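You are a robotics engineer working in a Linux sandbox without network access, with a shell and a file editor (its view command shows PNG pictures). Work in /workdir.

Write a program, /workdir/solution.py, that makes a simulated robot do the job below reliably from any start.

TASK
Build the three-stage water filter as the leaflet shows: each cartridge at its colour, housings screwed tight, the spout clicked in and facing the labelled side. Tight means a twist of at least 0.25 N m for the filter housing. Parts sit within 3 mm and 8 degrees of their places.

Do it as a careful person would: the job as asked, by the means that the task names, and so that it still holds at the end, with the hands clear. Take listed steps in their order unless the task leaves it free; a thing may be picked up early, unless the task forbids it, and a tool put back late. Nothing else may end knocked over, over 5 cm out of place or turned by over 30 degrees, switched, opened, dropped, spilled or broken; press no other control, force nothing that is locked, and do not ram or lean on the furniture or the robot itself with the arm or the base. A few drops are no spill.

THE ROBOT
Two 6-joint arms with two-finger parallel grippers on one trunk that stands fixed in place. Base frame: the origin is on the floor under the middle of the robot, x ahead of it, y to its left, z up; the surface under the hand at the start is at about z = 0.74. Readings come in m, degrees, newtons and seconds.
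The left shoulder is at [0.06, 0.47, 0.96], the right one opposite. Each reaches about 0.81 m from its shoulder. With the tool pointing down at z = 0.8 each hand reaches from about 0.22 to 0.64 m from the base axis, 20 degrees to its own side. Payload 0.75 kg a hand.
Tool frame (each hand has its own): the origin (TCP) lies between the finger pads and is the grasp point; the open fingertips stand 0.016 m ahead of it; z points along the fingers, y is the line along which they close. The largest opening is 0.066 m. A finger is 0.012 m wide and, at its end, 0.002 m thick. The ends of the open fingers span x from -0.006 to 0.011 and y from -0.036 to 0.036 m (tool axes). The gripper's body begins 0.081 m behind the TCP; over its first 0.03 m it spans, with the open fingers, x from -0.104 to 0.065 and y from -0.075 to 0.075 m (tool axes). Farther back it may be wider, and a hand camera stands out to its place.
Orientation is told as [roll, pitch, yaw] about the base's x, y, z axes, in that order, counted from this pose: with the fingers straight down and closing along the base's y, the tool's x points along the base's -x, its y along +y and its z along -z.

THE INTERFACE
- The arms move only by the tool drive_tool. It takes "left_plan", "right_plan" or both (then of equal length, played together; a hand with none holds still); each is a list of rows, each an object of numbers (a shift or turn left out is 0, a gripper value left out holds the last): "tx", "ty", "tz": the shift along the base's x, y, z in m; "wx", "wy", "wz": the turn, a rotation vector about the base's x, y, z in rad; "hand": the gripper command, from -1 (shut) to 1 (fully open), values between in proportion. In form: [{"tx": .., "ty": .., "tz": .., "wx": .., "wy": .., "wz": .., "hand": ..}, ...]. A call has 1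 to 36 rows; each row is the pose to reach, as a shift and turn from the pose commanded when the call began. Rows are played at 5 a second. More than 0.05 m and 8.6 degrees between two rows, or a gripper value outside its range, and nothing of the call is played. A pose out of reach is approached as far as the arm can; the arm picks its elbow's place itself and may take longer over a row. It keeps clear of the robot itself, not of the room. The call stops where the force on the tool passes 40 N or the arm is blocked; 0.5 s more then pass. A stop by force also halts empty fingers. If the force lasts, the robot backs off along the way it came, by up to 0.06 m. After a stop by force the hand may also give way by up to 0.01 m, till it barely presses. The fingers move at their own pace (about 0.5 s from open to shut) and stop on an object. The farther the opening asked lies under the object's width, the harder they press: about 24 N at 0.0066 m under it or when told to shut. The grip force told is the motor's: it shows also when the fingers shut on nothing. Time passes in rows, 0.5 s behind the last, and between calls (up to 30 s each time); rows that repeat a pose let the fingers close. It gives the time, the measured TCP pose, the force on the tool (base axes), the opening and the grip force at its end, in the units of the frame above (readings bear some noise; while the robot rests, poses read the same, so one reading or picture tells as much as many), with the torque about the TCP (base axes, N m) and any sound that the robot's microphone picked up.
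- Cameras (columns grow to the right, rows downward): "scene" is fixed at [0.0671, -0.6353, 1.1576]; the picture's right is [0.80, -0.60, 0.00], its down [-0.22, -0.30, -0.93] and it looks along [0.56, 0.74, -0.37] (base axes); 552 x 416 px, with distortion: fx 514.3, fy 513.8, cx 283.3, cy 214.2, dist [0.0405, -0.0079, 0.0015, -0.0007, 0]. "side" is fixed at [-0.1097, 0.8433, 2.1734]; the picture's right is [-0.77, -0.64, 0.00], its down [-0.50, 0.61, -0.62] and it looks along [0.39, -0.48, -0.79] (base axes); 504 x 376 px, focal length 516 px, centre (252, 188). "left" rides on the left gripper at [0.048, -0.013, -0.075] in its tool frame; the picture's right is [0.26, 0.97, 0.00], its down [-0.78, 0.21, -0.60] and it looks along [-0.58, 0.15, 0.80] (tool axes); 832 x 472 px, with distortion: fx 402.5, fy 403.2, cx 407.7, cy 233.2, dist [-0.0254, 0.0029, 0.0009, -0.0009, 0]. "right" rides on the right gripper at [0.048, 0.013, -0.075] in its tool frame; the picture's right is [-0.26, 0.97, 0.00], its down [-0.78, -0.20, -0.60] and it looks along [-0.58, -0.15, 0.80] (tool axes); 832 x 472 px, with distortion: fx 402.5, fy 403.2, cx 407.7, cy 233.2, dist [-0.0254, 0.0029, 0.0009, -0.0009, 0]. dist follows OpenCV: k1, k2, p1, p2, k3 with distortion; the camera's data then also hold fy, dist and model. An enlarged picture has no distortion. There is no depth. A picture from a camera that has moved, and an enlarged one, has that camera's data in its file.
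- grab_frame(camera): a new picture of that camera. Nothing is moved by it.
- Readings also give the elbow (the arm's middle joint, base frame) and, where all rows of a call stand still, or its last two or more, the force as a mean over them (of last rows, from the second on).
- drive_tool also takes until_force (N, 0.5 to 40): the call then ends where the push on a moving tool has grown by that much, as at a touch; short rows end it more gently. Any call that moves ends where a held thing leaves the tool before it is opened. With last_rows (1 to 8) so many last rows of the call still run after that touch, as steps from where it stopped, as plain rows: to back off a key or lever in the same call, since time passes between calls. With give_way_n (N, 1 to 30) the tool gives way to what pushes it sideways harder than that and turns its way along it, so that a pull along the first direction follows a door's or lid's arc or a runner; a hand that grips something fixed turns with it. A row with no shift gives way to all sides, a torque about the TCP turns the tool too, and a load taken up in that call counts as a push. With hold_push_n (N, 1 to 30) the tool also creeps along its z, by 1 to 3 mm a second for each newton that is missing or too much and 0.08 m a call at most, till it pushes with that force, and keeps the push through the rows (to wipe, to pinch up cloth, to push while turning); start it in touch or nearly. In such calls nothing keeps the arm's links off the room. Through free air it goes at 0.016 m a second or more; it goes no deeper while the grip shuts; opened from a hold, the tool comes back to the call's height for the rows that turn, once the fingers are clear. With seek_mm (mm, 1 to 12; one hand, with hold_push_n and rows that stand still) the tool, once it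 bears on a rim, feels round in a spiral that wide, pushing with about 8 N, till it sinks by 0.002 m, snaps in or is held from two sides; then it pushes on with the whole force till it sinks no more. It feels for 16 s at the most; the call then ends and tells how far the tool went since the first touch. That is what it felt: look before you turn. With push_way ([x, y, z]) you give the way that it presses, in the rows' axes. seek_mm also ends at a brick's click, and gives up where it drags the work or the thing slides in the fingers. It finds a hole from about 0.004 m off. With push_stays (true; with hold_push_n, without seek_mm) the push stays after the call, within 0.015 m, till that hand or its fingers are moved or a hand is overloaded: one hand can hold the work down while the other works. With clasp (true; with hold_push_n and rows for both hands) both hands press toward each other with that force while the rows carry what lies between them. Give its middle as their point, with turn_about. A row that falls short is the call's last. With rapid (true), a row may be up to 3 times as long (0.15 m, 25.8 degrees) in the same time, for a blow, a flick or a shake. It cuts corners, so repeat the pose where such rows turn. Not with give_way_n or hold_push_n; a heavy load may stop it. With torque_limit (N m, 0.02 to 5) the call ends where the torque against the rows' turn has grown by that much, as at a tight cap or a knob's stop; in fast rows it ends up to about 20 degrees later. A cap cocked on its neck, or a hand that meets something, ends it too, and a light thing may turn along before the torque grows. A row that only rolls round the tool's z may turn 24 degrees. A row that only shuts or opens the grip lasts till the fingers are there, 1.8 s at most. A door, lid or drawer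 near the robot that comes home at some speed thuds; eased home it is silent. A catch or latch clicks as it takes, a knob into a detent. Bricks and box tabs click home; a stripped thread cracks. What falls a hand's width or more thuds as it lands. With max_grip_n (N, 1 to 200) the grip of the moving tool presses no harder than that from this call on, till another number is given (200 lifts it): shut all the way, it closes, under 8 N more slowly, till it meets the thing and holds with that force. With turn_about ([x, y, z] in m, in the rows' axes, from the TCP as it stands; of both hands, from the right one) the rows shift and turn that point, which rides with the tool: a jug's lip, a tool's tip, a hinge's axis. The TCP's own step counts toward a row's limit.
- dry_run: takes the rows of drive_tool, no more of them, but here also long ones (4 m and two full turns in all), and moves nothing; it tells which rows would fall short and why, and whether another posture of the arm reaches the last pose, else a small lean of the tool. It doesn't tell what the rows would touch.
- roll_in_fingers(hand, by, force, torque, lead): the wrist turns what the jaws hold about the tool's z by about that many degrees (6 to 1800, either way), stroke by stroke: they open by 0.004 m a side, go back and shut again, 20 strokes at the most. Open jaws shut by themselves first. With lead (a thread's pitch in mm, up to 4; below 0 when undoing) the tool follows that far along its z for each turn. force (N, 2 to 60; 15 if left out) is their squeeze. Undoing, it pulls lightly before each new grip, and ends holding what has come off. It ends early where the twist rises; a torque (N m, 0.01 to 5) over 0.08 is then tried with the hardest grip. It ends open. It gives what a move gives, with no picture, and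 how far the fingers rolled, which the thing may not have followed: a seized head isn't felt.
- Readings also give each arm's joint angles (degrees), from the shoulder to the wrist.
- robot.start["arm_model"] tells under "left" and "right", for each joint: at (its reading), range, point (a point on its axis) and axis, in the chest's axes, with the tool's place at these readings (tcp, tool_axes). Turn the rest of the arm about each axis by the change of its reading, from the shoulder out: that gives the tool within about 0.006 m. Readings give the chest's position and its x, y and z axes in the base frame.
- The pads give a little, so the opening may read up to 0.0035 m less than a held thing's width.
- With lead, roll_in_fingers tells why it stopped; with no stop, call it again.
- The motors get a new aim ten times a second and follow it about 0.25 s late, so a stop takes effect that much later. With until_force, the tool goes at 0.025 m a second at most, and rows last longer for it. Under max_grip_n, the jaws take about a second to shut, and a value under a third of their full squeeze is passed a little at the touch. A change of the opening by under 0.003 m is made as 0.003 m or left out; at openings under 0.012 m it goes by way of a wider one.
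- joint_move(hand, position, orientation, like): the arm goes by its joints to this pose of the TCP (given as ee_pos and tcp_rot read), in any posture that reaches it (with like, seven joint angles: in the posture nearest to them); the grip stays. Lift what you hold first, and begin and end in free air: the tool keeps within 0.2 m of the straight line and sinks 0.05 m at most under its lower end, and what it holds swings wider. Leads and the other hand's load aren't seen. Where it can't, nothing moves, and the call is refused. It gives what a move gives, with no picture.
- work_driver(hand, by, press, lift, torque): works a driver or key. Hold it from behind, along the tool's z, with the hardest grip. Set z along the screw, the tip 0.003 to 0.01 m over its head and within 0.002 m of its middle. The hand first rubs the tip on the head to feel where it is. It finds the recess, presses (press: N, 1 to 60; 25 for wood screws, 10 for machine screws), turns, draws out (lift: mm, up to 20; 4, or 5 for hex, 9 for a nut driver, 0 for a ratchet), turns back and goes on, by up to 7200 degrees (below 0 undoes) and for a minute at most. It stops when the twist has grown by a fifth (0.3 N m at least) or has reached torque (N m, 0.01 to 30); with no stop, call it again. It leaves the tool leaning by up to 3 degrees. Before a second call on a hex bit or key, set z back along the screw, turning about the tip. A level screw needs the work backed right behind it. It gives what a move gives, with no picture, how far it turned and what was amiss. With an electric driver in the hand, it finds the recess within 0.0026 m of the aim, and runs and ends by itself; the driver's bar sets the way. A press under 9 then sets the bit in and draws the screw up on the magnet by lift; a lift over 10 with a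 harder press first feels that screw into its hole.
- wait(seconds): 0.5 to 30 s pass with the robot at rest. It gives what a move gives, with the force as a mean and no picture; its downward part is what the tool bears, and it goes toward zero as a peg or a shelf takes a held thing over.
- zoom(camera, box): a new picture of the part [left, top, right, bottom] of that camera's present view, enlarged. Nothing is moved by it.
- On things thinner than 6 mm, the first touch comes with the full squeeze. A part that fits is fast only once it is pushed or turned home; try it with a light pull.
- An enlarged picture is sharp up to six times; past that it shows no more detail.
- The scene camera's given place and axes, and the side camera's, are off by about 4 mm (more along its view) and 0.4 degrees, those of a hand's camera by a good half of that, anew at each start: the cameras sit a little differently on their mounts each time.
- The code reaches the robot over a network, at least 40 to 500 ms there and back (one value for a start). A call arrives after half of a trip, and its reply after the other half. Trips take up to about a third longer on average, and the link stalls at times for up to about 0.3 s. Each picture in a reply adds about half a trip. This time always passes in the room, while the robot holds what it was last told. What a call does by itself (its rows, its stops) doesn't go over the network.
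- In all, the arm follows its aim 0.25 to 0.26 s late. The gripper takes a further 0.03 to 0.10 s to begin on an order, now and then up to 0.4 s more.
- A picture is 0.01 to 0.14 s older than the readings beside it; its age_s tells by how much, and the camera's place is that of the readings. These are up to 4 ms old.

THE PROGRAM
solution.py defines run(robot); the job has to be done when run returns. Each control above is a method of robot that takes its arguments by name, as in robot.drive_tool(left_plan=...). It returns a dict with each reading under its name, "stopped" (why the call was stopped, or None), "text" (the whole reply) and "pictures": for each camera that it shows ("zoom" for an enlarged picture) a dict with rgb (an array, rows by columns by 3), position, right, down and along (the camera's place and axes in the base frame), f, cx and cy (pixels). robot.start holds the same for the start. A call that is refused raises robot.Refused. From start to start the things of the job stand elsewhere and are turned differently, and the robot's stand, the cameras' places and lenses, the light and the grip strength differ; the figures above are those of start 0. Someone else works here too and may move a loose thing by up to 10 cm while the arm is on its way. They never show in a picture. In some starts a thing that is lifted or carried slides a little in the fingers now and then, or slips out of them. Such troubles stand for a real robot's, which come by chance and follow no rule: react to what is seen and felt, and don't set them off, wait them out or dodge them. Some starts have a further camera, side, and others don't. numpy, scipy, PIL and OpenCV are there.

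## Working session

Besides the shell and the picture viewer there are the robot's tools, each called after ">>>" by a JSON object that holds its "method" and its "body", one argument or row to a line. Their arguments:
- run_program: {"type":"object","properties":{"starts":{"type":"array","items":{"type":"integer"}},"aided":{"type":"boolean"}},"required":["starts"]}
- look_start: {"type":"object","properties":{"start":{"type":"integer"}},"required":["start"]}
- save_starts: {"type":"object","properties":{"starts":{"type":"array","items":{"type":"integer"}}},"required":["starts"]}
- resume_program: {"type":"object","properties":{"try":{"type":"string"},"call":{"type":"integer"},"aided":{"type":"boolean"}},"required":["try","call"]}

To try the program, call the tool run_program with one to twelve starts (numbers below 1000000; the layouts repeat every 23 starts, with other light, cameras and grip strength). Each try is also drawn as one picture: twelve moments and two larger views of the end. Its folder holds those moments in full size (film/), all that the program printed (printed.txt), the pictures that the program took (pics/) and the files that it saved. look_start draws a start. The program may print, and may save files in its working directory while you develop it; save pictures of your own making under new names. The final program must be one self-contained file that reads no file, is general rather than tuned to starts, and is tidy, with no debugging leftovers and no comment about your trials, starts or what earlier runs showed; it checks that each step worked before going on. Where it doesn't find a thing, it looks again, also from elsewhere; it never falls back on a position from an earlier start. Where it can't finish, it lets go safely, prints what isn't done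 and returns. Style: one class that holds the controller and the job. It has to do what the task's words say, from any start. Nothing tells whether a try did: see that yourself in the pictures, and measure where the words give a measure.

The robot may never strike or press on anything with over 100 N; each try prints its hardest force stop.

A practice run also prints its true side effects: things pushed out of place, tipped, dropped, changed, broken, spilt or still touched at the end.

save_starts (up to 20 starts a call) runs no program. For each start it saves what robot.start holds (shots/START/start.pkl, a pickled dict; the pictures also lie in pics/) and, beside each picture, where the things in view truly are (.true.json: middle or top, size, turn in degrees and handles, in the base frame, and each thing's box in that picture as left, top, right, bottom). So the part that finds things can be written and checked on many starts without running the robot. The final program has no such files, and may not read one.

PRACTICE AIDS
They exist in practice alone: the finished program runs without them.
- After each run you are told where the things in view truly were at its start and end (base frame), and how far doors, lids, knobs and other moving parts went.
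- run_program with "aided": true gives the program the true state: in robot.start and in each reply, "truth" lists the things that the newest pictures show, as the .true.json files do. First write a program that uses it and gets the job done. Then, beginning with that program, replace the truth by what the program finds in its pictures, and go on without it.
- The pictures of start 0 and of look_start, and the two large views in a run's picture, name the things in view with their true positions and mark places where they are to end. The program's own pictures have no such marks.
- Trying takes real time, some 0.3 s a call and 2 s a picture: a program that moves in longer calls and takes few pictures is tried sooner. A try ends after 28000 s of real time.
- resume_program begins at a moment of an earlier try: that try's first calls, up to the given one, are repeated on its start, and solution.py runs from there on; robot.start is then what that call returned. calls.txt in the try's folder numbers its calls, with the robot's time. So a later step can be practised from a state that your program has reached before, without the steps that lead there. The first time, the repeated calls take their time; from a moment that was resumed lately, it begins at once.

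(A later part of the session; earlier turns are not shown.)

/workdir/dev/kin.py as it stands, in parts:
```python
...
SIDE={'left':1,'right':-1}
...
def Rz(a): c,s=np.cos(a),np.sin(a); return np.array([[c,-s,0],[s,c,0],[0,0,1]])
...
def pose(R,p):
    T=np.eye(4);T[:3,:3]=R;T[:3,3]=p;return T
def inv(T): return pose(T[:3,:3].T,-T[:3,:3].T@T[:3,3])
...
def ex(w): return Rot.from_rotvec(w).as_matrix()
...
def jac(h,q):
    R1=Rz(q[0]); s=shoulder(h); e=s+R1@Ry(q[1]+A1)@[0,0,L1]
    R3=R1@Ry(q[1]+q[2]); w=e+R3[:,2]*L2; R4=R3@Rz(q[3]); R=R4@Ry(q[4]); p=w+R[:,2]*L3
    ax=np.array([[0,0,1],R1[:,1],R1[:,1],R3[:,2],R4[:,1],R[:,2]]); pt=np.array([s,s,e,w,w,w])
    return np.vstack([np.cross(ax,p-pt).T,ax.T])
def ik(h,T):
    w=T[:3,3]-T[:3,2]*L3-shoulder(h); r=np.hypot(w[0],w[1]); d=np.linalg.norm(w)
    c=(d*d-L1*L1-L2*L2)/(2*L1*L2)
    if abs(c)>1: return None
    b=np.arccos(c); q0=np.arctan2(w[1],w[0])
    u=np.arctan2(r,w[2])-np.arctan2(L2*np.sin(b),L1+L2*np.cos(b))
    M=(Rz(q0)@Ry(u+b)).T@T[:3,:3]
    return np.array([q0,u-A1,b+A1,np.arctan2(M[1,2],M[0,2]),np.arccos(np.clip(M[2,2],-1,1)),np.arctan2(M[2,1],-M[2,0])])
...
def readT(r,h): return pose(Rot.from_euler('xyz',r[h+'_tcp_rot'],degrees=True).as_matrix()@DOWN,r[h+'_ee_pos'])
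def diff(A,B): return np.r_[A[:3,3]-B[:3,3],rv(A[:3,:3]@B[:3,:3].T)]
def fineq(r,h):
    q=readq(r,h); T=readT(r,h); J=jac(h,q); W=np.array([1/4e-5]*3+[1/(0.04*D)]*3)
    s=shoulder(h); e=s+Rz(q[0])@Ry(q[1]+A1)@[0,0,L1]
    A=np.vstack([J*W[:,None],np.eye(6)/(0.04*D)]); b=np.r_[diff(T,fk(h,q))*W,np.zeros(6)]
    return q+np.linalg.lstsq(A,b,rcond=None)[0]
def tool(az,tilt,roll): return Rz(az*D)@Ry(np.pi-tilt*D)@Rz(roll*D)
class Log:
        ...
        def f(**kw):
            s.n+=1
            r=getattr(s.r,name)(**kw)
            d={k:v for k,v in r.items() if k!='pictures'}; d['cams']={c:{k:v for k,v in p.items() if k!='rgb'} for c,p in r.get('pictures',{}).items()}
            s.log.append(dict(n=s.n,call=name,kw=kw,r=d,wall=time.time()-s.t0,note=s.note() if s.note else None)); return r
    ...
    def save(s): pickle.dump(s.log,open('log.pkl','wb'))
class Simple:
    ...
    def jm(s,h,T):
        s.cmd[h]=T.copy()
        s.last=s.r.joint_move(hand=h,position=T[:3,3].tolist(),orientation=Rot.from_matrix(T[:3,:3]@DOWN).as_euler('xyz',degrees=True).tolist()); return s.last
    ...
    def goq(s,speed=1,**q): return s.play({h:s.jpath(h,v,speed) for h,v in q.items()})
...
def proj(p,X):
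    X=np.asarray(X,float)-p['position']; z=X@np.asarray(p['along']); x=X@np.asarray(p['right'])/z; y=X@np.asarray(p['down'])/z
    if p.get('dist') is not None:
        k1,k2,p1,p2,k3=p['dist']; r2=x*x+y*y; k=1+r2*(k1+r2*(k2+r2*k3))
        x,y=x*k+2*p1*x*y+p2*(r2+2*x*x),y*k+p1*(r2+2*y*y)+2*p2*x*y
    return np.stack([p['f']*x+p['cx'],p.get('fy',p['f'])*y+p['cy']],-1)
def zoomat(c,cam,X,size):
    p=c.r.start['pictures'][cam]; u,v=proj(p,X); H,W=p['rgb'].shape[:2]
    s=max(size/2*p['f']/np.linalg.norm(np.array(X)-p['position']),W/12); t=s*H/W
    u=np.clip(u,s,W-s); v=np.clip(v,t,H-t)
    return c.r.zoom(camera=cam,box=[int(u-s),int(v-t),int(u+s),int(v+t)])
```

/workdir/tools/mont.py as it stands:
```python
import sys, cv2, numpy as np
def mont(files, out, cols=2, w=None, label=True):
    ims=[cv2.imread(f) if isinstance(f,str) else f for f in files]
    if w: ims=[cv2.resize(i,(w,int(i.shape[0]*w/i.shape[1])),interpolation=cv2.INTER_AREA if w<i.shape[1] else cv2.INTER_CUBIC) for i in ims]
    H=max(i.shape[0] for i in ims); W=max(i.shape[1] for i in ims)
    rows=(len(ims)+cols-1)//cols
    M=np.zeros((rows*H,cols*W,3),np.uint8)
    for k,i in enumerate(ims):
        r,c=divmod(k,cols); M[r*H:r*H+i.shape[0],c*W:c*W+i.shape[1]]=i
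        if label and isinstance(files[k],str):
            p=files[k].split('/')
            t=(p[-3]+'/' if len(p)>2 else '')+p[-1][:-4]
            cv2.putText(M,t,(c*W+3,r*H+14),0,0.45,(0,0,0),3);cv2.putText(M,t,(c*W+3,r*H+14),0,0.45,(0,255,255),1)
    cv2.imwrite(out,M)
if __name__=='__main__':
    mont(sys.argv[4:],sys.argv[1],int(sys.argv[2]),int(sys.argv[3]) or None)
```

View /workdir/tmp/a.png

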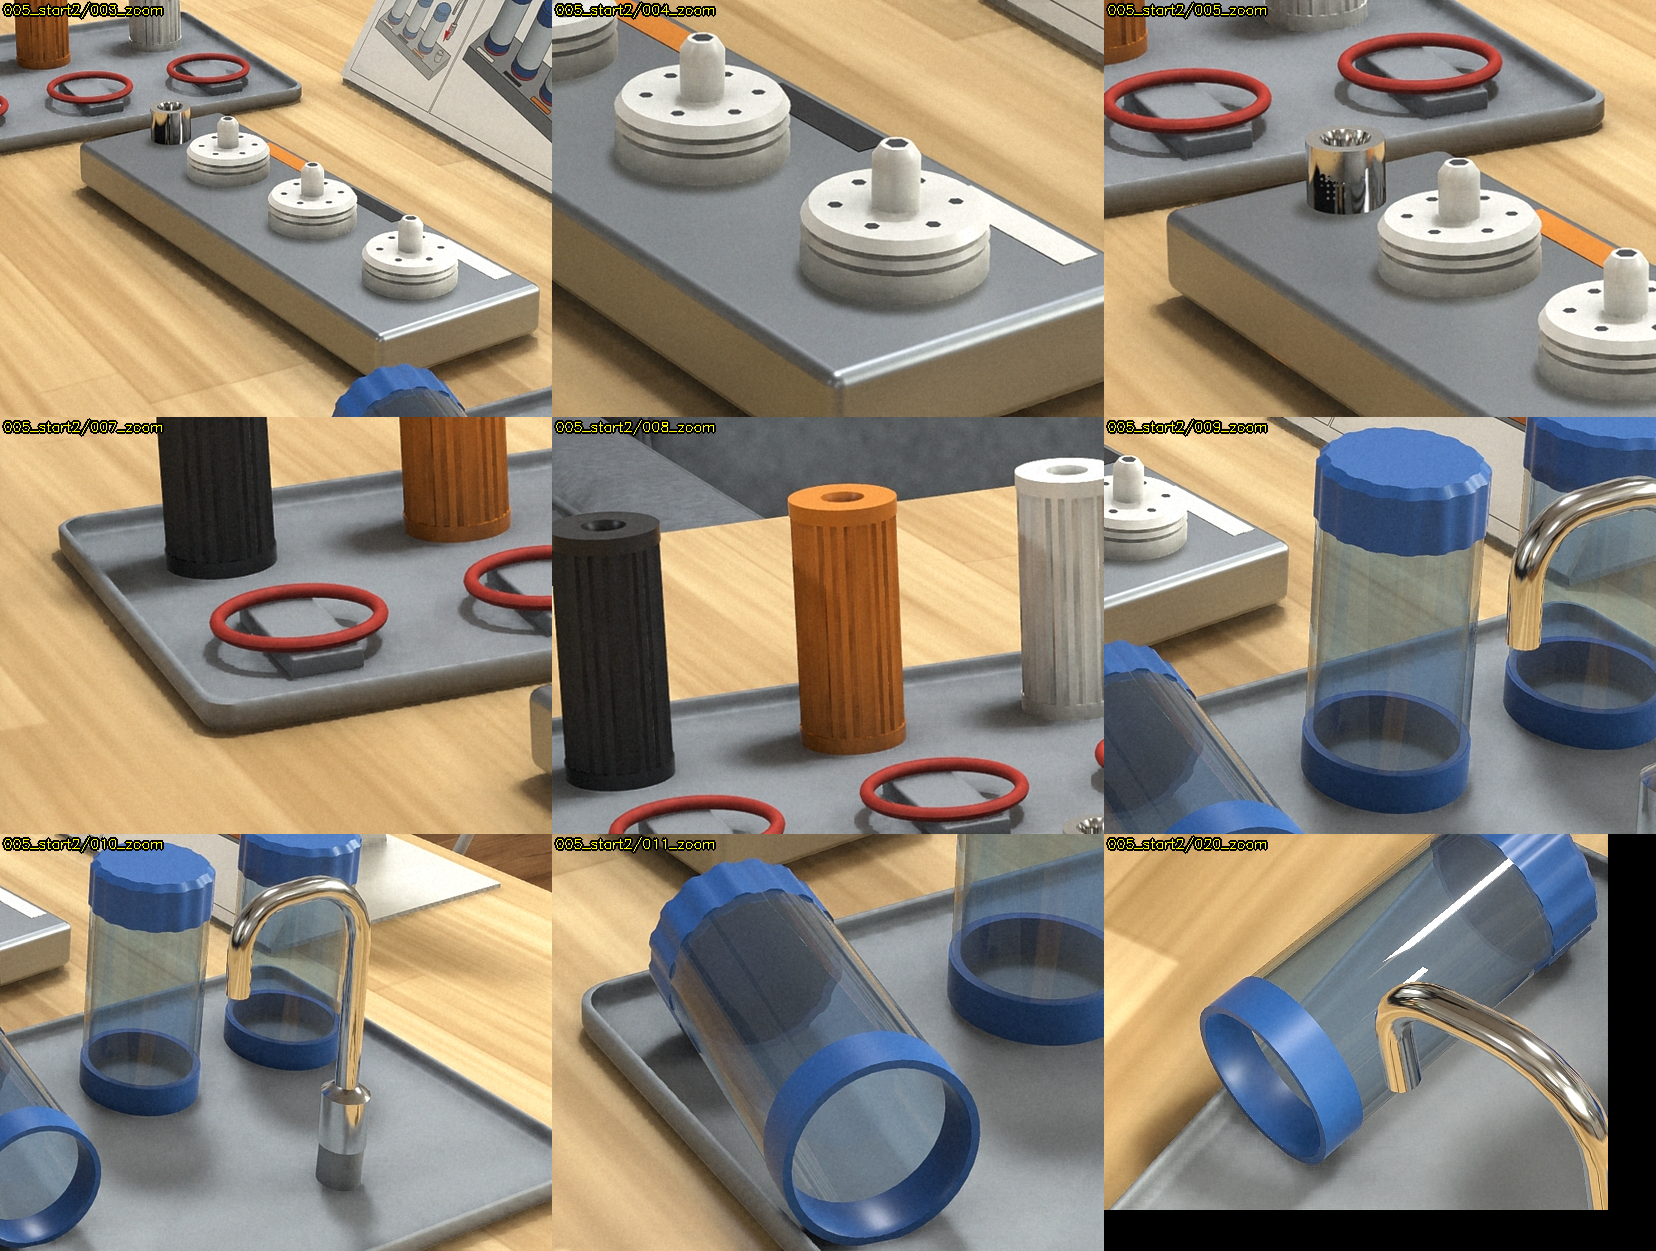

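View /workdir/tmp/b.png

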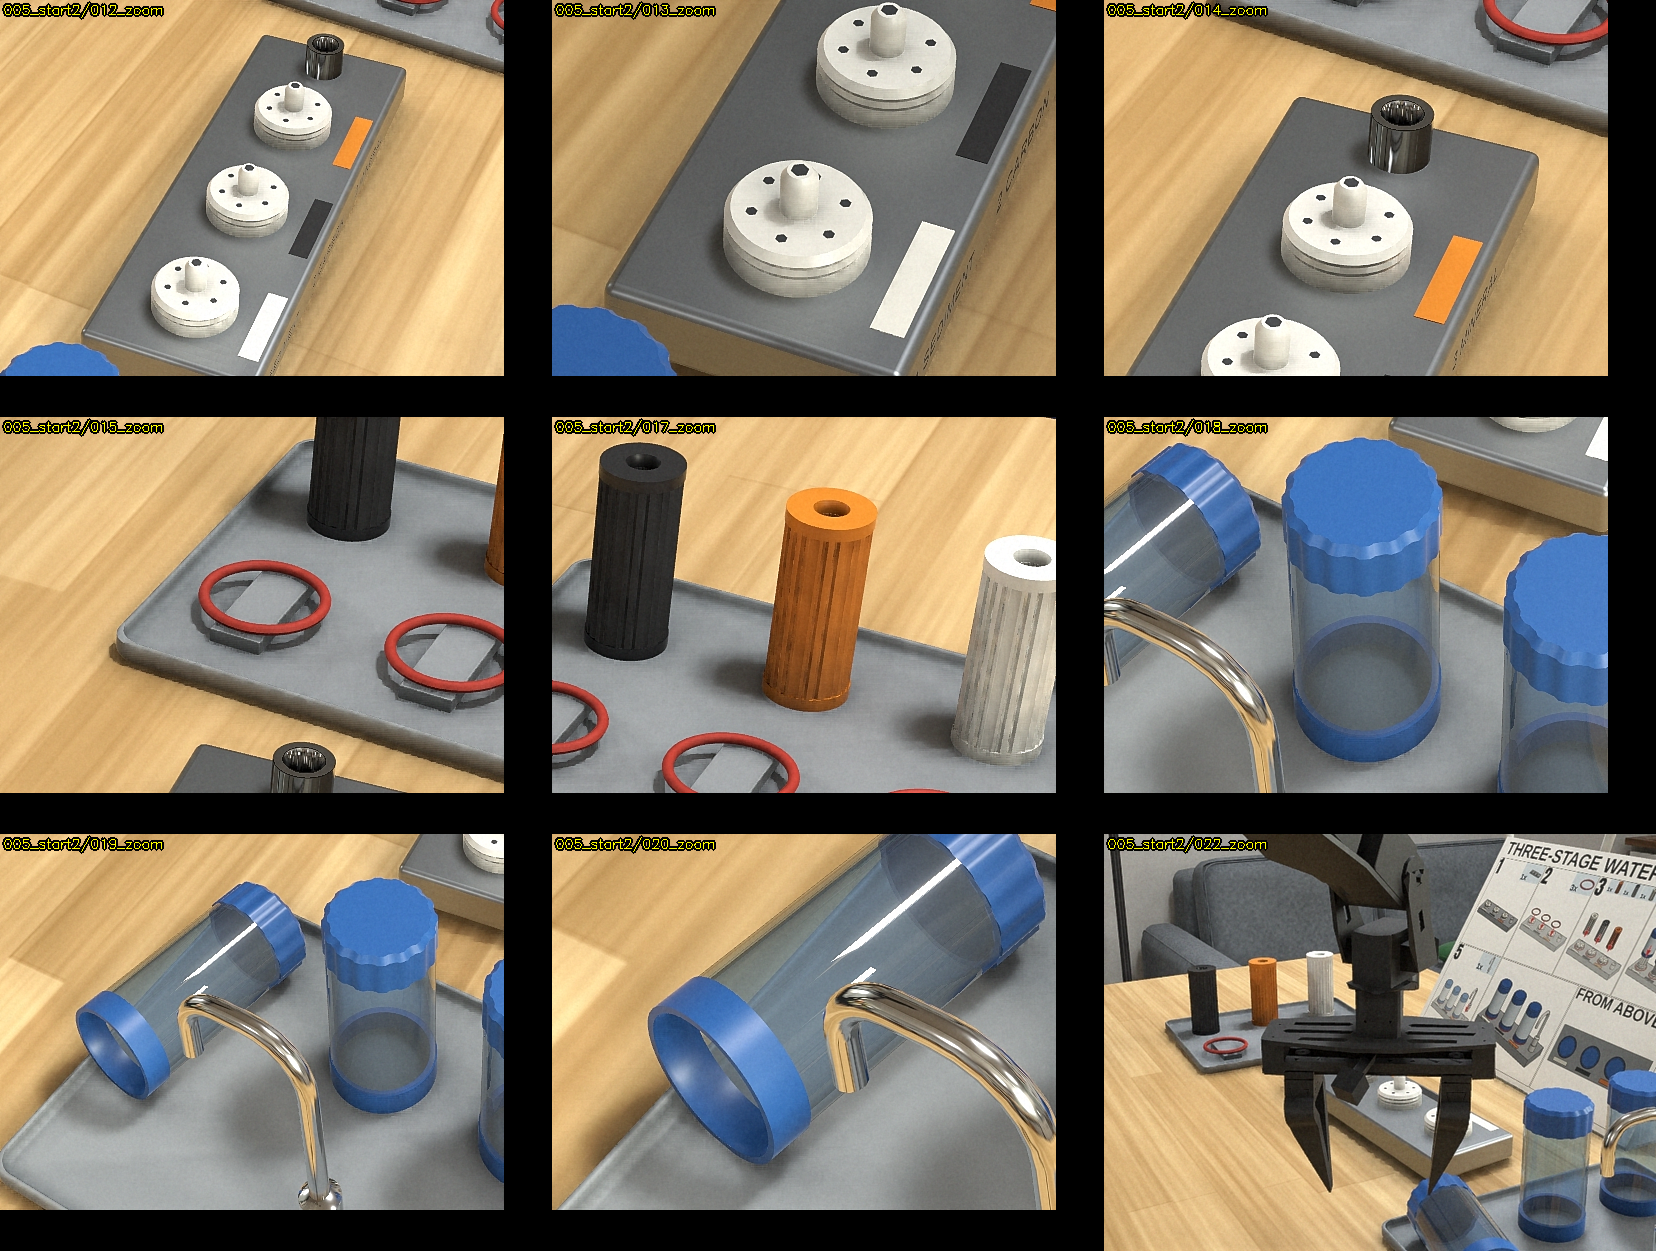

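```bash
cd /workdir; cat >> dev/kin.py <<'E'
def camT(p): 
    R=np.array([p['right'],p['down'],p['along']],float).T; U,_,V=np.linalg.svd(R); return pose(U@V,p['position'])
LIM=np.array([[-175,175],[-104,70],[20,178],[-175,175],[-105,126],[-175,175]])*D
E
cat > solution.py <<'E'
import sys; sys.path.insert(0,'/workdir/dev')
from kin import *
def run(robot):
    c=Simple(robot)
    B=[t for t in robot.start['truth'] if t['name']=='filter base'][0]
    ctr=np.array(B['centre']); u=Rz(B['yaw']*D)[:,0]
    necks=np.array([ctr+u*x+[0,0,0.015] for x in(-0.105,-0.02,0.065)])
    rng=np.random.default_rng(1)
    try:
        home={h:pose(tool(0,0,0),[0.33,0.45*SIDE[h],1.0]) for h in SIDE}
        for h in SIDE: c.jm(h,home[h])
        for cam in ('scene','side'): zoomat(c,cam,ctr,0.34)
        for h in SIDE:
            p=robot.start['pictures'][h]; X=inv(readT(robot.start,h))@camT(p)
            Q=[]
            while len(Q)<36:
                T=pose(tool(-SIDE[h]*rng.uniform(20,80),rng.uniform(-8,45),rng.uniform(-170,170)),ctr*[1,1,0]+[rng.uniform(-.25,.1),SIDE[h]*rng.uniform(-.1,.25),rng.uniform(0.86,1.0)])
                q=ik(h,T)
                if q is None or (q<LIM[:,0]+5*D).any() or (q>LIM[:,1]-5*D).any() or q[2]<40*D or q[4]<20*D: continue
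                pts=np.array([[0,0,.02],[-.11,0,-.08],[.07,0,-.07],[0,.08,-.08],[0,-.08,-.08]])@T[:3,:3].T+T[:3,3]
                if (pts[:,2]<0.84).any() or ((pts[:,1]<-0.13)&(pts[:,2]<0.92)).any() or ((pts[:,1]>0.28)&(pts[:,2]<0.89)).any() or (pts[:,0]>0.68).any(): continue
                C=T@X; uv=proj(dict(p,position=C[:3,3],right=C[:3,0],down=C[:3,1],along=C[:3,2]),necks)
                if h=='left': uv[:,0]=816-uv[:,0]
                vis=(uv[:,1]>30)&(uv[:,0]>40)&(uv[:,0]<790)&((uv[:,1]<100)|((uv[:,0]<500)&(uv[:,1]<160))|((uv[:,0]>310)&(uv[:,0]<520)&(uv[:,1]<440)))
                if vis.sum()<3 or np.linalg.norm(C[:3,3]-ctr)>0.33: continue
                Q.append(q)
            Q.sort(key=lambda q:q[5])
            for q in Q:
                c.goq(**{h:q}); c.r.wait(seconds=0.5); c.r.grab_frame(camera=h)
            c.goq(**{h:ik(h,pose(c.cmd[h][:3,:3],[0.35,0.2*SIDE[h],1.0]))})
            c.goq(**{h:ik(h,home[h])})
    finally: c.r.save()
E
```

```text
(no output)
```

>>> {"method": "run_program", "body": {
  "starts": [14,4,8],
  "aided": true
}}

```text
start 14: the program ran to its end; ended at 244 s after 224 calls; force stops 0; side effects: none; picture: runs/006_start14/film.png
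truly, at the start (base frame, m): filter base middle [0.475, 0.031, 0.77], turned -166.0 degrees; sealing ring middle [0.47, 0.277, 0.753], turned -86.0 degrees; white filter cartridge middle [0.639, 0.385, 0.79], turned -86.0 degrees; sealing ring middle [0.558, 0.284, 0.753], turned -86.0 degrees; black filter cartridge middle [0.463, 0.372, 0.79], turned -86.0 degrees; sealing ring middle [0.646, 0.29, 0.753], turned -86.0 degrees; orange filter cartridge middle [0.551, 0.378, 0.79], turned -86.0 degrees; filter housing middle [0.395, -0.257, 0.768], turned -97.0 degrees; filter housing middle [0.583, -0.226, 0.801], turned -90.0 degrees; filter housing middle [0.671, -0.225, 0.801], turned -90.0 degrees; filter spout middle [0.583, -0.326, 0.818], turned -90.0 degrees; cartridge tray middle [0.555, 0.329, 0.747], turned -86.0 degrees; housing tray middle [0.584, -0.271, 0.751], turned -90.0 degrees
truly, at the end (base frame, m): filter base middle [0.475, 0.031, 0.77], turned -166.0 degrees; sealing ring middle [0.47, 0.277, 0.753], turned -86.0 degrees; white filter cartridge middle [0.639, 0.385, 0.79], turned -86.0 degrees; sealing ring middle [0.558, 0.284, 0.753], turned -86.0 degrees; black filter cartridge middle [0.463, 0.372, 0.79], turned -86.0 degrees; sealing ring middle [0.646, 0.29, 0.753], turned -86.0 degrees; orange filter cartridge middle [0.551, 0.378, 0.79], turned -86.0 degrees; filter housing middle [0.395, -0.257, 0.768], turned -97.0 degrees; filter housing middle [0.583, -0.226, 0.801], turned -90.0 degrees; filter housing middle [0.671, -0.225, 0.801], turned -90.0 degrees; filter spout middle [0.583, -0.326, 0.818], turned -90.0 degrees; cartridge tray middle [0.555, 0.329, 0.747], turned -86.0 degrees; housing tray middle [0.584, -0.271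, 0.751], turned -90.0 degrees

start 4: the program ran to its end; ended at 236 s after 224 calls; force stops 0; side effects: none; picture: runs/006_start4/film.png
truly, at the start (base frame, m): filter base middle [0.482, -0.003, 0.77], turned -146.0 degrees; sealing ring middle [0.489, 0.333, 0.753], turned -88.0 degrees; white filter cartridge middle [0.661, 0.434, 0.79], turned -88.0 degrees; sealing ring middle [0.576, 0.336, 0.753], turned -88.0 degrees; black filter cartridge middle [0.485, 0.428, 0.79], turned -88.0 degrees; sealing ring middle [0.664, 0.339, 0.753], turned -88.0 degrees; orange filter cartridge middle [0.573, 0.431, 0.79], turned -88.0 degrees; filter housing middle [0.467, -0.213, 0.801], turned -87.0 degrees; filter housing middle [0.555, -0.209, 0.801], turned -87.0 degrees; filter housing middle [0.643, -0.204, 0.801], turned -87.0 degrees; filter spout middle [0.559, -0.309, 0.818], turned -87.0 degrees
truly, at the end (base frame, m): filter base middle [0.482, -0.003, 0.77], turned -146.0 degrees; sealing ring middle [0.489, 0.333, 0.753], turned -88.0 degrees; white filter cartridge middle [0.661, 0.434, 0.79], turned -88.0 degrees; sealing ring middle [0.576, 0.336, 0.753], turned -88.0 degrees; black filter cartridge middle [0.485, 0.428, 0.79], turned -88.0 degrees; sealing ring middle [0.664, 0.339, 0.753], turned -88.0 degrees; orange filter cartridge middle [0.573, 0.431, 0.79], turned -88.0 degrees; filter housing middle [0.467, -0.213, 0.801], turned -87.0 degrees; filter housing middle [0.555, -0.209, 0.801], turned -87.0 degrees; filter housing middle [0.643, -0.204, 0.801], turned -87.0 degrees; filter spout middle [0.559, -0.309, 0.818], turned -87.0 degrees; cartridge tray middle [0.575, 0.381, 0.747], turned -88.0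 degrees; housing tray middle [0.557, -0.254, 0.751], turned -87.0 degrees

start 8: the program ran to its end; ended at 250 s after 224 calls; force stops 0; side effects: none; picture: runs/006_start8/film.png
truly, at the start (base frame, m): filter base middle [0.498, 0.017, 0.77], turned -57.0 degrees; sealing ring middle [0.476, 0.277, 0.753], turned -93.0 degrees; white filter cartridge middle [0.657, 0.361, 0.79], turned -93.0 degrees; sealing ring middle [0.564, 0.272, 0.753], turned -93.0 degrees; black filter cartridge middle [0.481, 0.372, 0.79], turned -93.0 degrees; sealing ring middle [0.651, 0.267, 0.753], turned -93.0 degrees; orange filter cartridge middle [0.569, 0.366, 0.79], turned -93.0 degrees; filter housing middle [0.479, -0.264, 0.801], turned -100.0 degrees; filter housing middle [0.566, -0.279, 0.801], turned -100.0 degrees; filter housing middle [0.653, -0.294, 0.801], turned -100.0 degrees; filter spout middle [0.548, -0.377, 0.818], turned -100.0 degrees; housing tray middle [0.558, -0.323, 0.751], turned -100.0 degrees
truly, at the end (base frame, m): filter base middle [0.498, 0.017, 0.77], turned -57.0 degrees; sealing ring middle [0.476, 0.277, 0.753], turned -93.0 degrees; white filter cartridge middle [0.657, 0.361, 0.79], turned -93.0 degrees; sealing ring middle [0.564, 0.272, 0.753], turned -93.0 degrees; black filter cartridge middle [0.481, 0.372, 0.79], turned -93.0 degrees; sealing ring middle [0.651, 0.267, 0.753], turned -93.0 degrees; orange filter cartridge middle [0.569, 0.366, 0.79], turned -93.0 degrees; filter housing middle [0.479, -0.264, 0.801], turned -100.0 degrees; filter housing middle [0.566, -0.279, 0.801], turned -100.0 degrees; filter housing middle [0.653, -0.294, 0.801], turned -100.0 degrees; filter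 spout middle [0.548, -0.377, 0.818], turned -100.0 degrees; housing tray middle [0.558, -0.323, 0.751], turned -100.0 degrees; cartridge tray middle [0.566, 0.317, 0.747], turned -93.0 degrees
```

```bash
cd /workdir; ls runs; python3 tools/mont.py tmp/a.png 3 520 runs/005_start2/pics/025_zoom.png $(ls runs/006*14/pics/*left.png | sed -n '3~9p') $(ls runs/*_start4/pics/*right.png | sed -n '3~9p')
```

```text
002_start0
003_start0
004_start2
005_start2
006_start14
006_start4
006_start8
```

View /workdir/tmp/a.png

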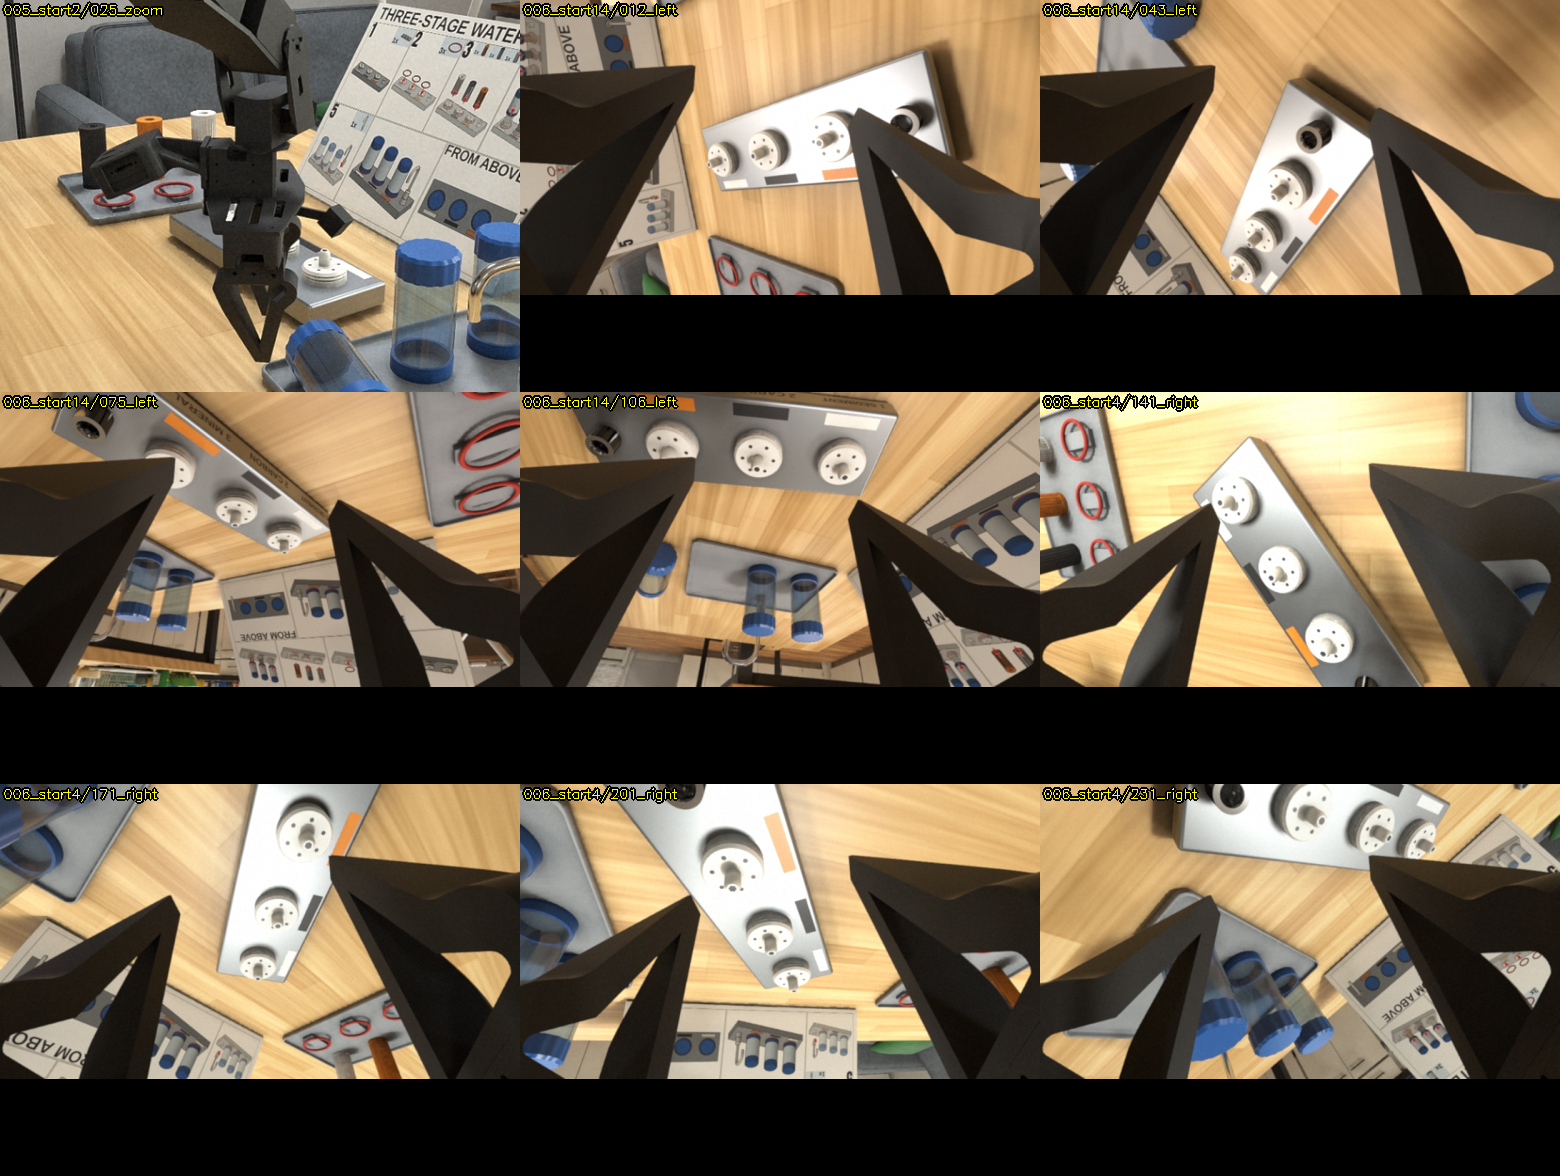

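```bash
cd /workdir; cat >> dev/kin.py <<'E'
import cv2, json, glob
def loadpic(f):
    p=json.load(open(f[:-4]+'.json')); p={k:(np.array(v,float) if isinstance(v,list) else v) for k,v in p.items()}; p['rgb']=cv2.imread(f)[:,:,::-1].copy(); return p
def rays(p,uv):
    uv=np.asarray(uv,float).reshape(-1,1,2); K=np.array([[p['f'],0,p['cx']],[0,p.get('fy',p['f']),p['cy']],[0,0,1]])
    n=cv2.undistortPoints(uv,K,np.array(p['dist']) if p.get('dist') is not None else None).reshape(-1,2)
    return n[:,:1]*p['right']+n[:,1:]*p['down']+p['along']
def onz(p,uv,z):
    d=rays(p,uv); return p['position']+d*((z-p['position'][2])/d[:,2:])
def tri(obs):
    A=0;b=0
    for p,uv in obs:
        d=rays(p,uv)[0]; d/=np.linalg.norm(d); M=np.eye(3)-np.outer(d,d); A=A+M; b=b+M@p['position']
    return np.linalg.solve(A,b)
def runpics(run):
    L=pickle.load(open(run+'/log.pkl','rb')); F=sorted((f for f in glob.glob(run+'/pics/*.png') if '/000_' not in f),key=lambda f:int(f.split('/')[-1].split('_')[0])); out=[]; last=None
    for e in L:
        if 't' in e['r']: last=e
        if e['call'] in('grab_frame','zoom'): out.append(dict(file=F[len(out)],cam=e['kw']['camera'],call=e['call'],r=last['r'] if last else None,e=e))
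    return out
E
cat > tmp/g.py <<'E'
import sys; sys.path.insert(0,'/workdir/dev')
from kin import *
np.set_printoptions(precision=1)
P={n:loadpic(f'/workdir/runs/005_start2/pics/{n:03d}_zoom.png') for n in (3,4,5,7,8,9,10,11,12,13,14,15,17,18,19,20,22,25)}
def loc(X): return (np.array(X)-[0.565,0.04,0.74])@Rz(94*D)*1000
o=np.array([552,0])
for a,b in (((897,144),(800,171)),((702,38),(889,10)),((873,225),(751,211)),((932,224),(781,238)),((955,201),(829,234))):
    print(loc(tri([(P[4],a-o),(P[13],b-o)])))
print('spig',loc(onz(P[13],np.array([(800,171),(889,10)])-o,0.801)),loc(onz(P[14],np.array([(1351,182)])-2*o,0.801)))
for z in (0.783,0.785): print(z,loc(onz(P[13],np.array([(769,180),(751,211),(781,238),(829,234),(845,203)])-o,z)))
for z in (0.768,0.77): print(z,loc(onz(P[13],np.array([(921,222),(955,231),(904,337),(870,328),(1001,63),(1032,70),(988,163),(956,155)])-o,z)))
print('socket',loc(tri([(P[5],np.array((1345,138))-2*o),(P[14],np.array((1402,113))-2*o)])))
print('label',loc(tri([(P[4],np.array((1097,258))-o),(P[13],np.array((904,337))-o)])))
def mm(n,X,px): return px*((np.array(X)-P[n]['position'])@P[n]['along'])/P[n]['f']*1000
print('neck',mm(4,[.571,-.05,.78],np.array([190,165,49,33,22,16])))
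print('socket',mm(14,[.556,.16,.785],np.array([64,47])))
print('ring',mm(15,[.48,.319,.753],np.array([133,112])))
print('cart',mm(17,[.572,.41,.836],np.array([92,37])))
print('hous',mm(11,[.474,-.296,.772],np.array([215,190])))
print('spout',mm(10,[.571,-.35,.79],np.array([50,46,25])))
E
python3 tmp/g.py
```

```text
[-109.5   -4.3   65.2]
[-25.9  -4.   65.5]
[-117.3    8.7   49.8]
[-124.1   -4.1   49.5]
[-116.7  -17.2   49.5]
spig [[-103.3   -2.    61. ]
 [ -18.4   -1.5   61. ]] [[66.7 -1.2 61. ]]
0.783 [[ -93.2   11.9   43. ]
 [-108.6   12.    43. ]
 [-116.    -1.1   43. ]
 [-108.3  -14.3   43. ]
 [ -93.3  -14.1   43. ]]
0.785 [[ -95.1   11.2   45. ]
 [-110.5   11.3   45. ]
 [-117.9   -1.8   45. ]
 [-110.3  -14.9   45. ]
 [ -95.3  -14.7   45. ]]
0.768 [[ -76.9  -34.9   28. ]
 [ -76.4  -46.3   28. ]
 [-126.5  -46.3   28. ]
 [-127.1  -35.4   28. ]
 [   8.   -35.1   28. ]
 [   8.7  -46.    28. ]
 [ -41.9  -46.3   28. ]
 [ -42.4  -35.4   28. ]]
0.77 [[ -78.9  -35.4   30. ]
 [ -78.4  -46.8   30. ]
 [-128.3  -46.8   30. ]
 [-129.   -36.    30. ]
 [   5.7  -35.7   30. ]
 [   6.5  -46.6   30. ]
 [ -43.9  -46.8   30. ]
 [ -44.5  -35.9   30. ]]
socket [121.9  -4.   54. ]
label [-133.9  -48.6   33.2]
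neck [47.7 41.4 12.3  8.3  5.5  4. ]
socket [24.2 17.8]
ring [58.6 49.4]
cart [40.  16.1]
hous [56.7 50.1]
spout [19.8 18.2  9.9]
```

```bash
cd /workdir; cat > dev/vis.py <<'E'
from kin import *
from scipy.optimize import least_squares
from scipy.spatial import cKDTree
from scipy import ndimage
NECKS=np.array([-0.105,-0.02,0.065]); ZN=0.045; ZS=0.061; RH=0.015
def dots_model(NECKS=NECKS,ZN=ZN,ZS=ZS,RH=RH):
    return np.array([[[x+RH*np.cos(k*60*D),RH*np.sin(k*60*D),ZN] for k in range(6)]+[[x,0,ZS]] for x in NECKS]).reshape(-1,3)
DOTS=dots_model()
def sample(img,uv):
    uv=np.asarray(uv,np.float32); sh=uv.shape[:-1]; uv=uv.reshape(-1,sh[-1],2)
    return cv2.remap(img,uv[...,0],uv[...,1],cv2.INTER_LINEAR,borderMode=cv2.BORDER_REPLICATE).reshape(sh+img.shape[2:])
def dark_dots(p):
    rgb=p['rgb'].astype(np.float32); g=rgb.mean(2)
    sig=1.1*1.3**np.arange(9); B=np.array([cv2.GaussianBlur(g,(0,0),s) for s in sig])
    dog=(B[1:]-B[:-1])/(B[1:]+20)
    k,v,u=np.nonzero((dog==ndimage.maximum_filter(dog,(3,3,3)))&(dog>0.025))
    a=np.arange(16)*np.pi/8; circ=np.c_[np.cos(a),np.sin(a)]; out=[]
    for k,v,u in zip(k,v,u):
        r=sig[k]*1.6
        if min(u,v,g.shape[1]-1-u,g.shape[0]-1-v)<r+1: continue
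        ring=sample(rgb,[u,v]+circ*(1.45*r+1)); lum=ring.mean(1); col=np.median(ring,0)
        if B[0][v,u]>0.85*np.percentile(lum,25) or col.min()<0.72*col.max() or col.max()<80: continue
        d=dog[k]; gr=np.array([d[v,u+1]-d[v,u-1],d[v+1,u]-d[v-1,u]])/2; xy=(d[v+1,u+1]+d[v-1,u-1]-d[v+1,u-1]-d[v-1,u+1])/4
        H=np.array([[d[v,u+1]+d[v,u-1]-2*d[v,u],xy],[xy,d[v+1,u]+d[v-1,u]-2*d[v,u]]])
        if np.linalg.det(H)<0.12*np.trace(H)**2: continue
        out.append([*(np.array([u,v])-np.linalg.solve(H,gr)),r])
    return np.array(out).reshape(-1,3)
def withT(p,C): return dict(p,position=C[:3,3],right=C[:3,0],down=C[:3,1],along=C[:3,2])
def hexagons(p,dots):
    X=onz(p,dots[:,:2],0.785); dep=(X-p['position'])@p['along']; r=dots[:,2]*dep/p['f']
    ok=np.nonzero((dep>0)&(dep<0.6)&(r>0.001)&(r<0.0035))[0]; X=X[ok,:2]; Z=X[:,0]+1j*X[:,1]; w=np.exp(1j*np.arange(6)*np.pi/3); cand=[]
    for i,j in cKDTree(X).query_pairs(0.019):
        if abs(Z[i]-Z[j])<0.011: continue
        for s in (1,5):
            c=Z[i]+(Z[j]-Z[i])*w[s]; a=Z[i]-c
            for tol in (0.006,0.004,0.003):
                d=abs((c+a*w)[:,None]-Z); m=d.min(1)<tol; n=d.argmin(1)
                if m.sum()<4: break
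                c,a=np.linalg.lstsq(np.c_[np.ones(m.sum()),w[m]],Z[n[m]],rcond=None)[0]
            else: cand.append((m.sum()-d.min(1)[m].mean()*300,c,a,np.where(m,ok[n],-1)))
    out=[]
    for s,c,a,idx in sorted(cand,key=lambda t:-t[0]):
        if all(abs(c-o[0])>0.04 for o in out): out.append((c,a,idx))
    return out
def bump(T,x): return pose(ex(x[3:])@T[:3,:3],T[:3,3]+x[:3])
def pnp(p,TB):
    dots=dark_dots(p); H=hexagons(p,dots); W=DOTS@TB[:3,:3].T+TB[:3,3]; N=W[6::7,0]+1j*W[6::7,1]; yaw=np.arctan2(TB[1,0],TB[0,0])
    best=None
    for c,_,_ in H:
        for n in N:
            if abs(c-n)>0.07: continue
            m=[(k,h) for k in range(3) for h in H if abs(h[0]-N[k]-(c-n))<0.03]; s=len(m)-abs(c-n)*10
            if best is None or s>best[0]: best=(s,m)
    if best is None or len(best[1])<2: return None
    I=[];J=[]
    for k,(c,a,idx) in best[1]:
        o=int(round((np.angle(a)-yaw)/(np.pi/3)))
        for i in range(6):
            if idx[i]>=0: I.append(k*7+(i+o)%6); J.append(idx[i])
    C0=camT(p); x=np.zeros(6)
    for tol in (4,2,1.2):
        s=least_squares(lambda x:np.r_[(proj(withT(p,bump(C0,x)),W[I])-dots[J,:2]).ravel()/0.3,x/np.array([.03]*3+[.15]*3)],x,loss='soft_l1'); x=s.x
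        d,n=cKDTree(dots[:,:2]).query(proj(withT(p,bump(C0,x)),W)); I=np.nonzero(d<tol)[0]; J=n[I]
    return dict(C=bump(C0,x),I=I,uv=dots[J,:2],rms=np.sqrt((d[I]**2).mean()),x=x)
E
cat > tmp/c1.py <<'E'
import sys; sys.path.insert(0,'/workdir/dev')
from vis import *
np.set_printoptions(precision=1,floatmode='fixed',sign=' ')
data={}
for s in (14,4,8):
    st=pickle.load(open(f'/workdir/shots/{s}/start.pkl','rb'))
    P=runpics(f'/workdir/runs/006_start{s}'); out=[]
    for e in P:
        if e['call']=='zoom': B=[t for t in e['e']['r']['truth'] if t['name']=='filter base'][0]; continue
        TB=pose(Rz(B['yaw']*D),B['centre'][:2]+[0.74]); p=loadpic(e['file']); h=e['cam']
        r=pnp(p,TB)
        if r is None: continue
        q=fineq(e['r'],h); T=readT(e['r'],h); X=inv(T)@camT(p); d=diff(r['C']@inv(X),T)
        del p['rgb']; out.append(dict(r,p=p,q=q,h=h,T=T,X=X,TB=TB,file=e['file'],read=e['r'],cmd=e['e']['note'][h]))
        if s==14 and len(out)%2: print(h[0],len(r['I']),'%.2f'%r['rms'],q/D,d[:3]*1000,d[3:]/D,np.linalg.solve(jac(h,q),d)/D)
    print(s,len(out)); data[s]=out
pickle.dump(data,open('/workdir/tmp/cal.pkl','wb'))
E
time python3 tmp/c1.py
```

```text
l 21 0.27 [ -33.4   27.4   81.1  -34.8   41.3 -161.0] [-4.0  0.7  2.1] [ 1.3 -1.1 -3.2] [-0.0 -0.3 -0.3  0.5  1.7  2.8]
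l 21 0.43 [ -48.5   39.9   59.7    6.8   63.8 -152.9] [-3.8  1.3  2.4] [ 1.7 -0.1 -3.2] [-0.3 -0.3 -0.1  0.3  1.3  3.2]
l 19 0.22 [ -59.4   23.8   82.9   23.2   46.2 -138.0] [-4.9  1.5  0.5] [ 2.5 -1.1 -2.7] [-0.7 -0.4  0.4  1.1  1.0  2.4]
l 18 0.24 [-60.5  31.3  80.0  18.2  39.1 -99.2] [-3.9  1.3  0.0] [ 2.3 -1.4 -2.7] [-0.6 -0.2  0.3  1.1  0.9  2.4]
l 19 0.36 [-52.9  28.1  92.7  -2.5  39.3 -70.8] [-3.6  1.1 -0.0] [ 1.8 -1.0 -3.2] [-0.6 -0.1 -0.1  1.4  1.1  2.0]
l 16 0.20 [-60.7  20.4 104.9 -22.6  21.5 -66.8] [-4.8  1.8 -0.8] [ 1.2 -1.8 -3.0] [-0.5 -0.4  0.4  1.5  0.4  1.8]
l 20 0.36 [-40.6  33.3  86.2 -35.7  36.2 -63.6] [-4.8  0.9  0.7] [ 1.0 -1.5 -3.1] [-0.3 -0.5  0.4  0.8  0.6  2.7]
l 17 0.28 [-55.0  26.8  87.5   3.5  51.1 -56.1] [-3.6  1.1  0.5] [ 1.6 -0.8 -3.1] [-0.6 -0.2  0.1  1.1  0.8  2.1]
l 11 0.18 [-60.8  18.7 104.2  -1.9  49.0 -46.1] [-3.3  1.4  0.5] [ 1.1 -0.6 -3.3] [-0.6 -0.1  0.0  0.9  0.9  2.1]
l 15 0.23 [-47.6  31.2  71.7   1.3  74.6 -18.2] [-3.8  0.9  2.8] [ 1.0 -0.1 -3.3] [-0.5 -0.4  0.1  0.6  0.9  2.7]
l 17 0.30 [-56.1   6.8 118.2  25.7  24.8 -11.7] [-4.5  1.6  0.9] [ 1.9 -1.3 -2.6] [-0.7 -0.6  0.6  1.4  0.7  1.6]
l 13 0.24 [-49.5  15.5 112.2  -7.8  32.9  -1.3] [-4.8  0.7  1.2] [ 1.3 -0.9 -3.1] [-0.7 -0.5  0.2  1.4  0.8  1.5]
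l 20 0.33 [-60.4  28.6  68.9   7.2  73.4   6.9] [-5.0  1.0  1.3] [ 1.2 -0.6 -3.2] [-0.7 -0.5  0.6  0.7  0.3  2.5]
l 19 0.42 [-56.2  28.1  75.9   1.5  68.7  23.8] [-4.4 -0.3  2.2] [ 1.4 -0.3 -3.3] [-0.7  0.0 -0.5  0.7  1.4  2.5]
l 17 0.29 [-36.3  34.9  63.2  -9.7  70.3  47.8] [-3.6  0.2  3.5] [ 1.0 -0.4 -3.4] [-0.3 -0.2 -0.4  0.5  1.4  2.8]
l 15 0.20 [-31.8  23.0  85.9  -7.9  61.0 106.8] [-2.5  1.5  3.4] [ 0.8  0.2 -3.6] [ 0.1 -0.1 -0.6 -0.0  1.8  3.6]
l 19 0.36 [-33.2  41.1  49.0  -5.4  84.7 124.0] [-2.3  0.9  3.7] [ 0.6  0.5 -3.5] [-0.0  0.4 -1.4 -0.0  2.1  3.3]
l 18 0.22 [-25.8  32.8  71.4 -21.2  53.5 139.3] [-2.7  0.7  2.1] [ 1.1 -0.5 -3.4] [ 0.1  0.0 -0.7  0.0  1.8  3.3]
r 18 0.31 [  38.1   43.0   65.8    7.1   35.0 -148.6] [-5.3 -4.1 -2.1] [-0.6  0.7  0.7] [-0.1 -0.8  1.6  0.8  0.2 -1.3]
r 19 0.33 [  42.0   50.1   45.4   -0.8   53.6 -144.1] [-5.7 -3.1 -1.9] [-0.9  1.1  1.0] [-0.0 -0.7  1.3  0.7  0.8 -1.4]
r 17 0.25 [  43.0   28.1   90.5    6.7   21.9 -130.7] [-6.3 -2.9 -1.6] [-0.8  0.5  0.3] [ 0.3 -0.7  1.1 -0.6  0.5  0.4]
r 19 0.30 [  38.0   43.0   54.8    5.1   64.8 -117.2] [-7.0 -1.7  1.0] [-0.1  1.0  1.1] [ 0.0 -0.9  1.4  0.9  0.5 -1.2]
r 15 0.23 [ 44.6  26.8  85.0   6.2  50.5 -74.6] [-5.8  0.8  0.8] [-0.1  0.7  0.6] [ 0.3 -0.4  0.3  0.5  0.7 -0.4]
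r 16 0.35 [ 50.6  32.5  63.9 -13.3  60.2 -48.7] [-3.7  0.6  0.1] [-1.1  0.8  0.6] [ 0.3  0.4 -1.0  0.4  1.9 -0.9]
r 11 0.19 [ 41.6  26.3  93.8  13.3  32.3 -42.6] [-1.3  0.2 -0.0] [-0.1  0.3  0.3] [ 0.0  0.0 -0.1  0.3  0.5 -0.4]
r 14 0.50 [ 61.6  37.2  85.4 -49.3  33.7 -15.7] [-0.0 -3.2 -1.4] [-1.0  0.4 -0.5] [-0.0  0.1 -0.2  1.0  1.1 -1.0]
r 12 0.18 [ 68.7  19.8  94.9 -26.2  45.0  17.8] [ 0.7 -1.5 -2.2] [-1.2  0.2  0.1] [-0.1  0.5 -0.5  0.3  1.1 -0.8]
r 15 0.27 [59.6 24.4 93.8 -7.0 55.8 22.6] [ 0.3 -1.5 -2.5] [-0.7  0.8  0.4] [-0.3  0.5 -0.5  0.6  0.8 -1.1]
r 16 0.27 [57.5 39.8 66.3 -3.3 60.5 29.7] [ 1.4 -3.6 -2.0] [-0.3  0.7  0.8] [-0.5  0.0  0.3  0.8  0.3 -1.6]
r 16 0.24 [ 56.4  38.6  65.0   0.8  72.3  43.7] [ 0.3 -4.5 -2.3] [-0.1  0.9  0.9] [-0.6 -0.3  0.9  0.8 -0.1 -1.7]
r 17 0.31 [59.4 27.7 94.0 -8.8 30.2 50.6] [ 3.1 -5.4 -2.1] [-0.7  0.3  0.2] [-0.7 -0.0  0.3  0.7  0.4 -1.4]
r 19 0.25 [55.4 38.3 60.5 -3.5 58.3 75.1] [ 0.2 -7.3 -2.0] [-0.7  0.4  0.8] [-0.6 -0.8  1.7  0.6 -0.2 -1.6]
r 19 0.29 [ 63.6  39.9  68.0 -22.8  46.5  79.4] [ 3.1 -7.9 -2.2] [-1.1  0.3  0.4] [-0.7 -0.5  1.1  0.5  0.1 -1.5]
r 17 0.21 [ 71.4  37.6  65.8 -33.0  55.5 109.4] [ 2.5 -9.9 -3.2] [-1.4  0.3  0.3] [-0.6 -1.1  2.2  0.2 -0.2 -1.0]
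r 17 0.26 [ 67.8  38.6  74.1 -32.2  44.4 120.9] [  2.7 -10.4  -3.2] [-1.2  0.3  0.1] [-0.7 -0.9  1.9  0.2 -0.2 -0.9]
r 18 0.24 [ 66.3  31.5  77.5 -35.2  49.2 147.1] [ -0.7 -11.1  -4.2] [-1.4  0.4 -0.0] [-0.4 -1.0  2.3 -0.0  0.1 -0.5]
14 71
4 71
8 69
real	0m44.387s
user	0m42.813s
sys	0m0.977s
```

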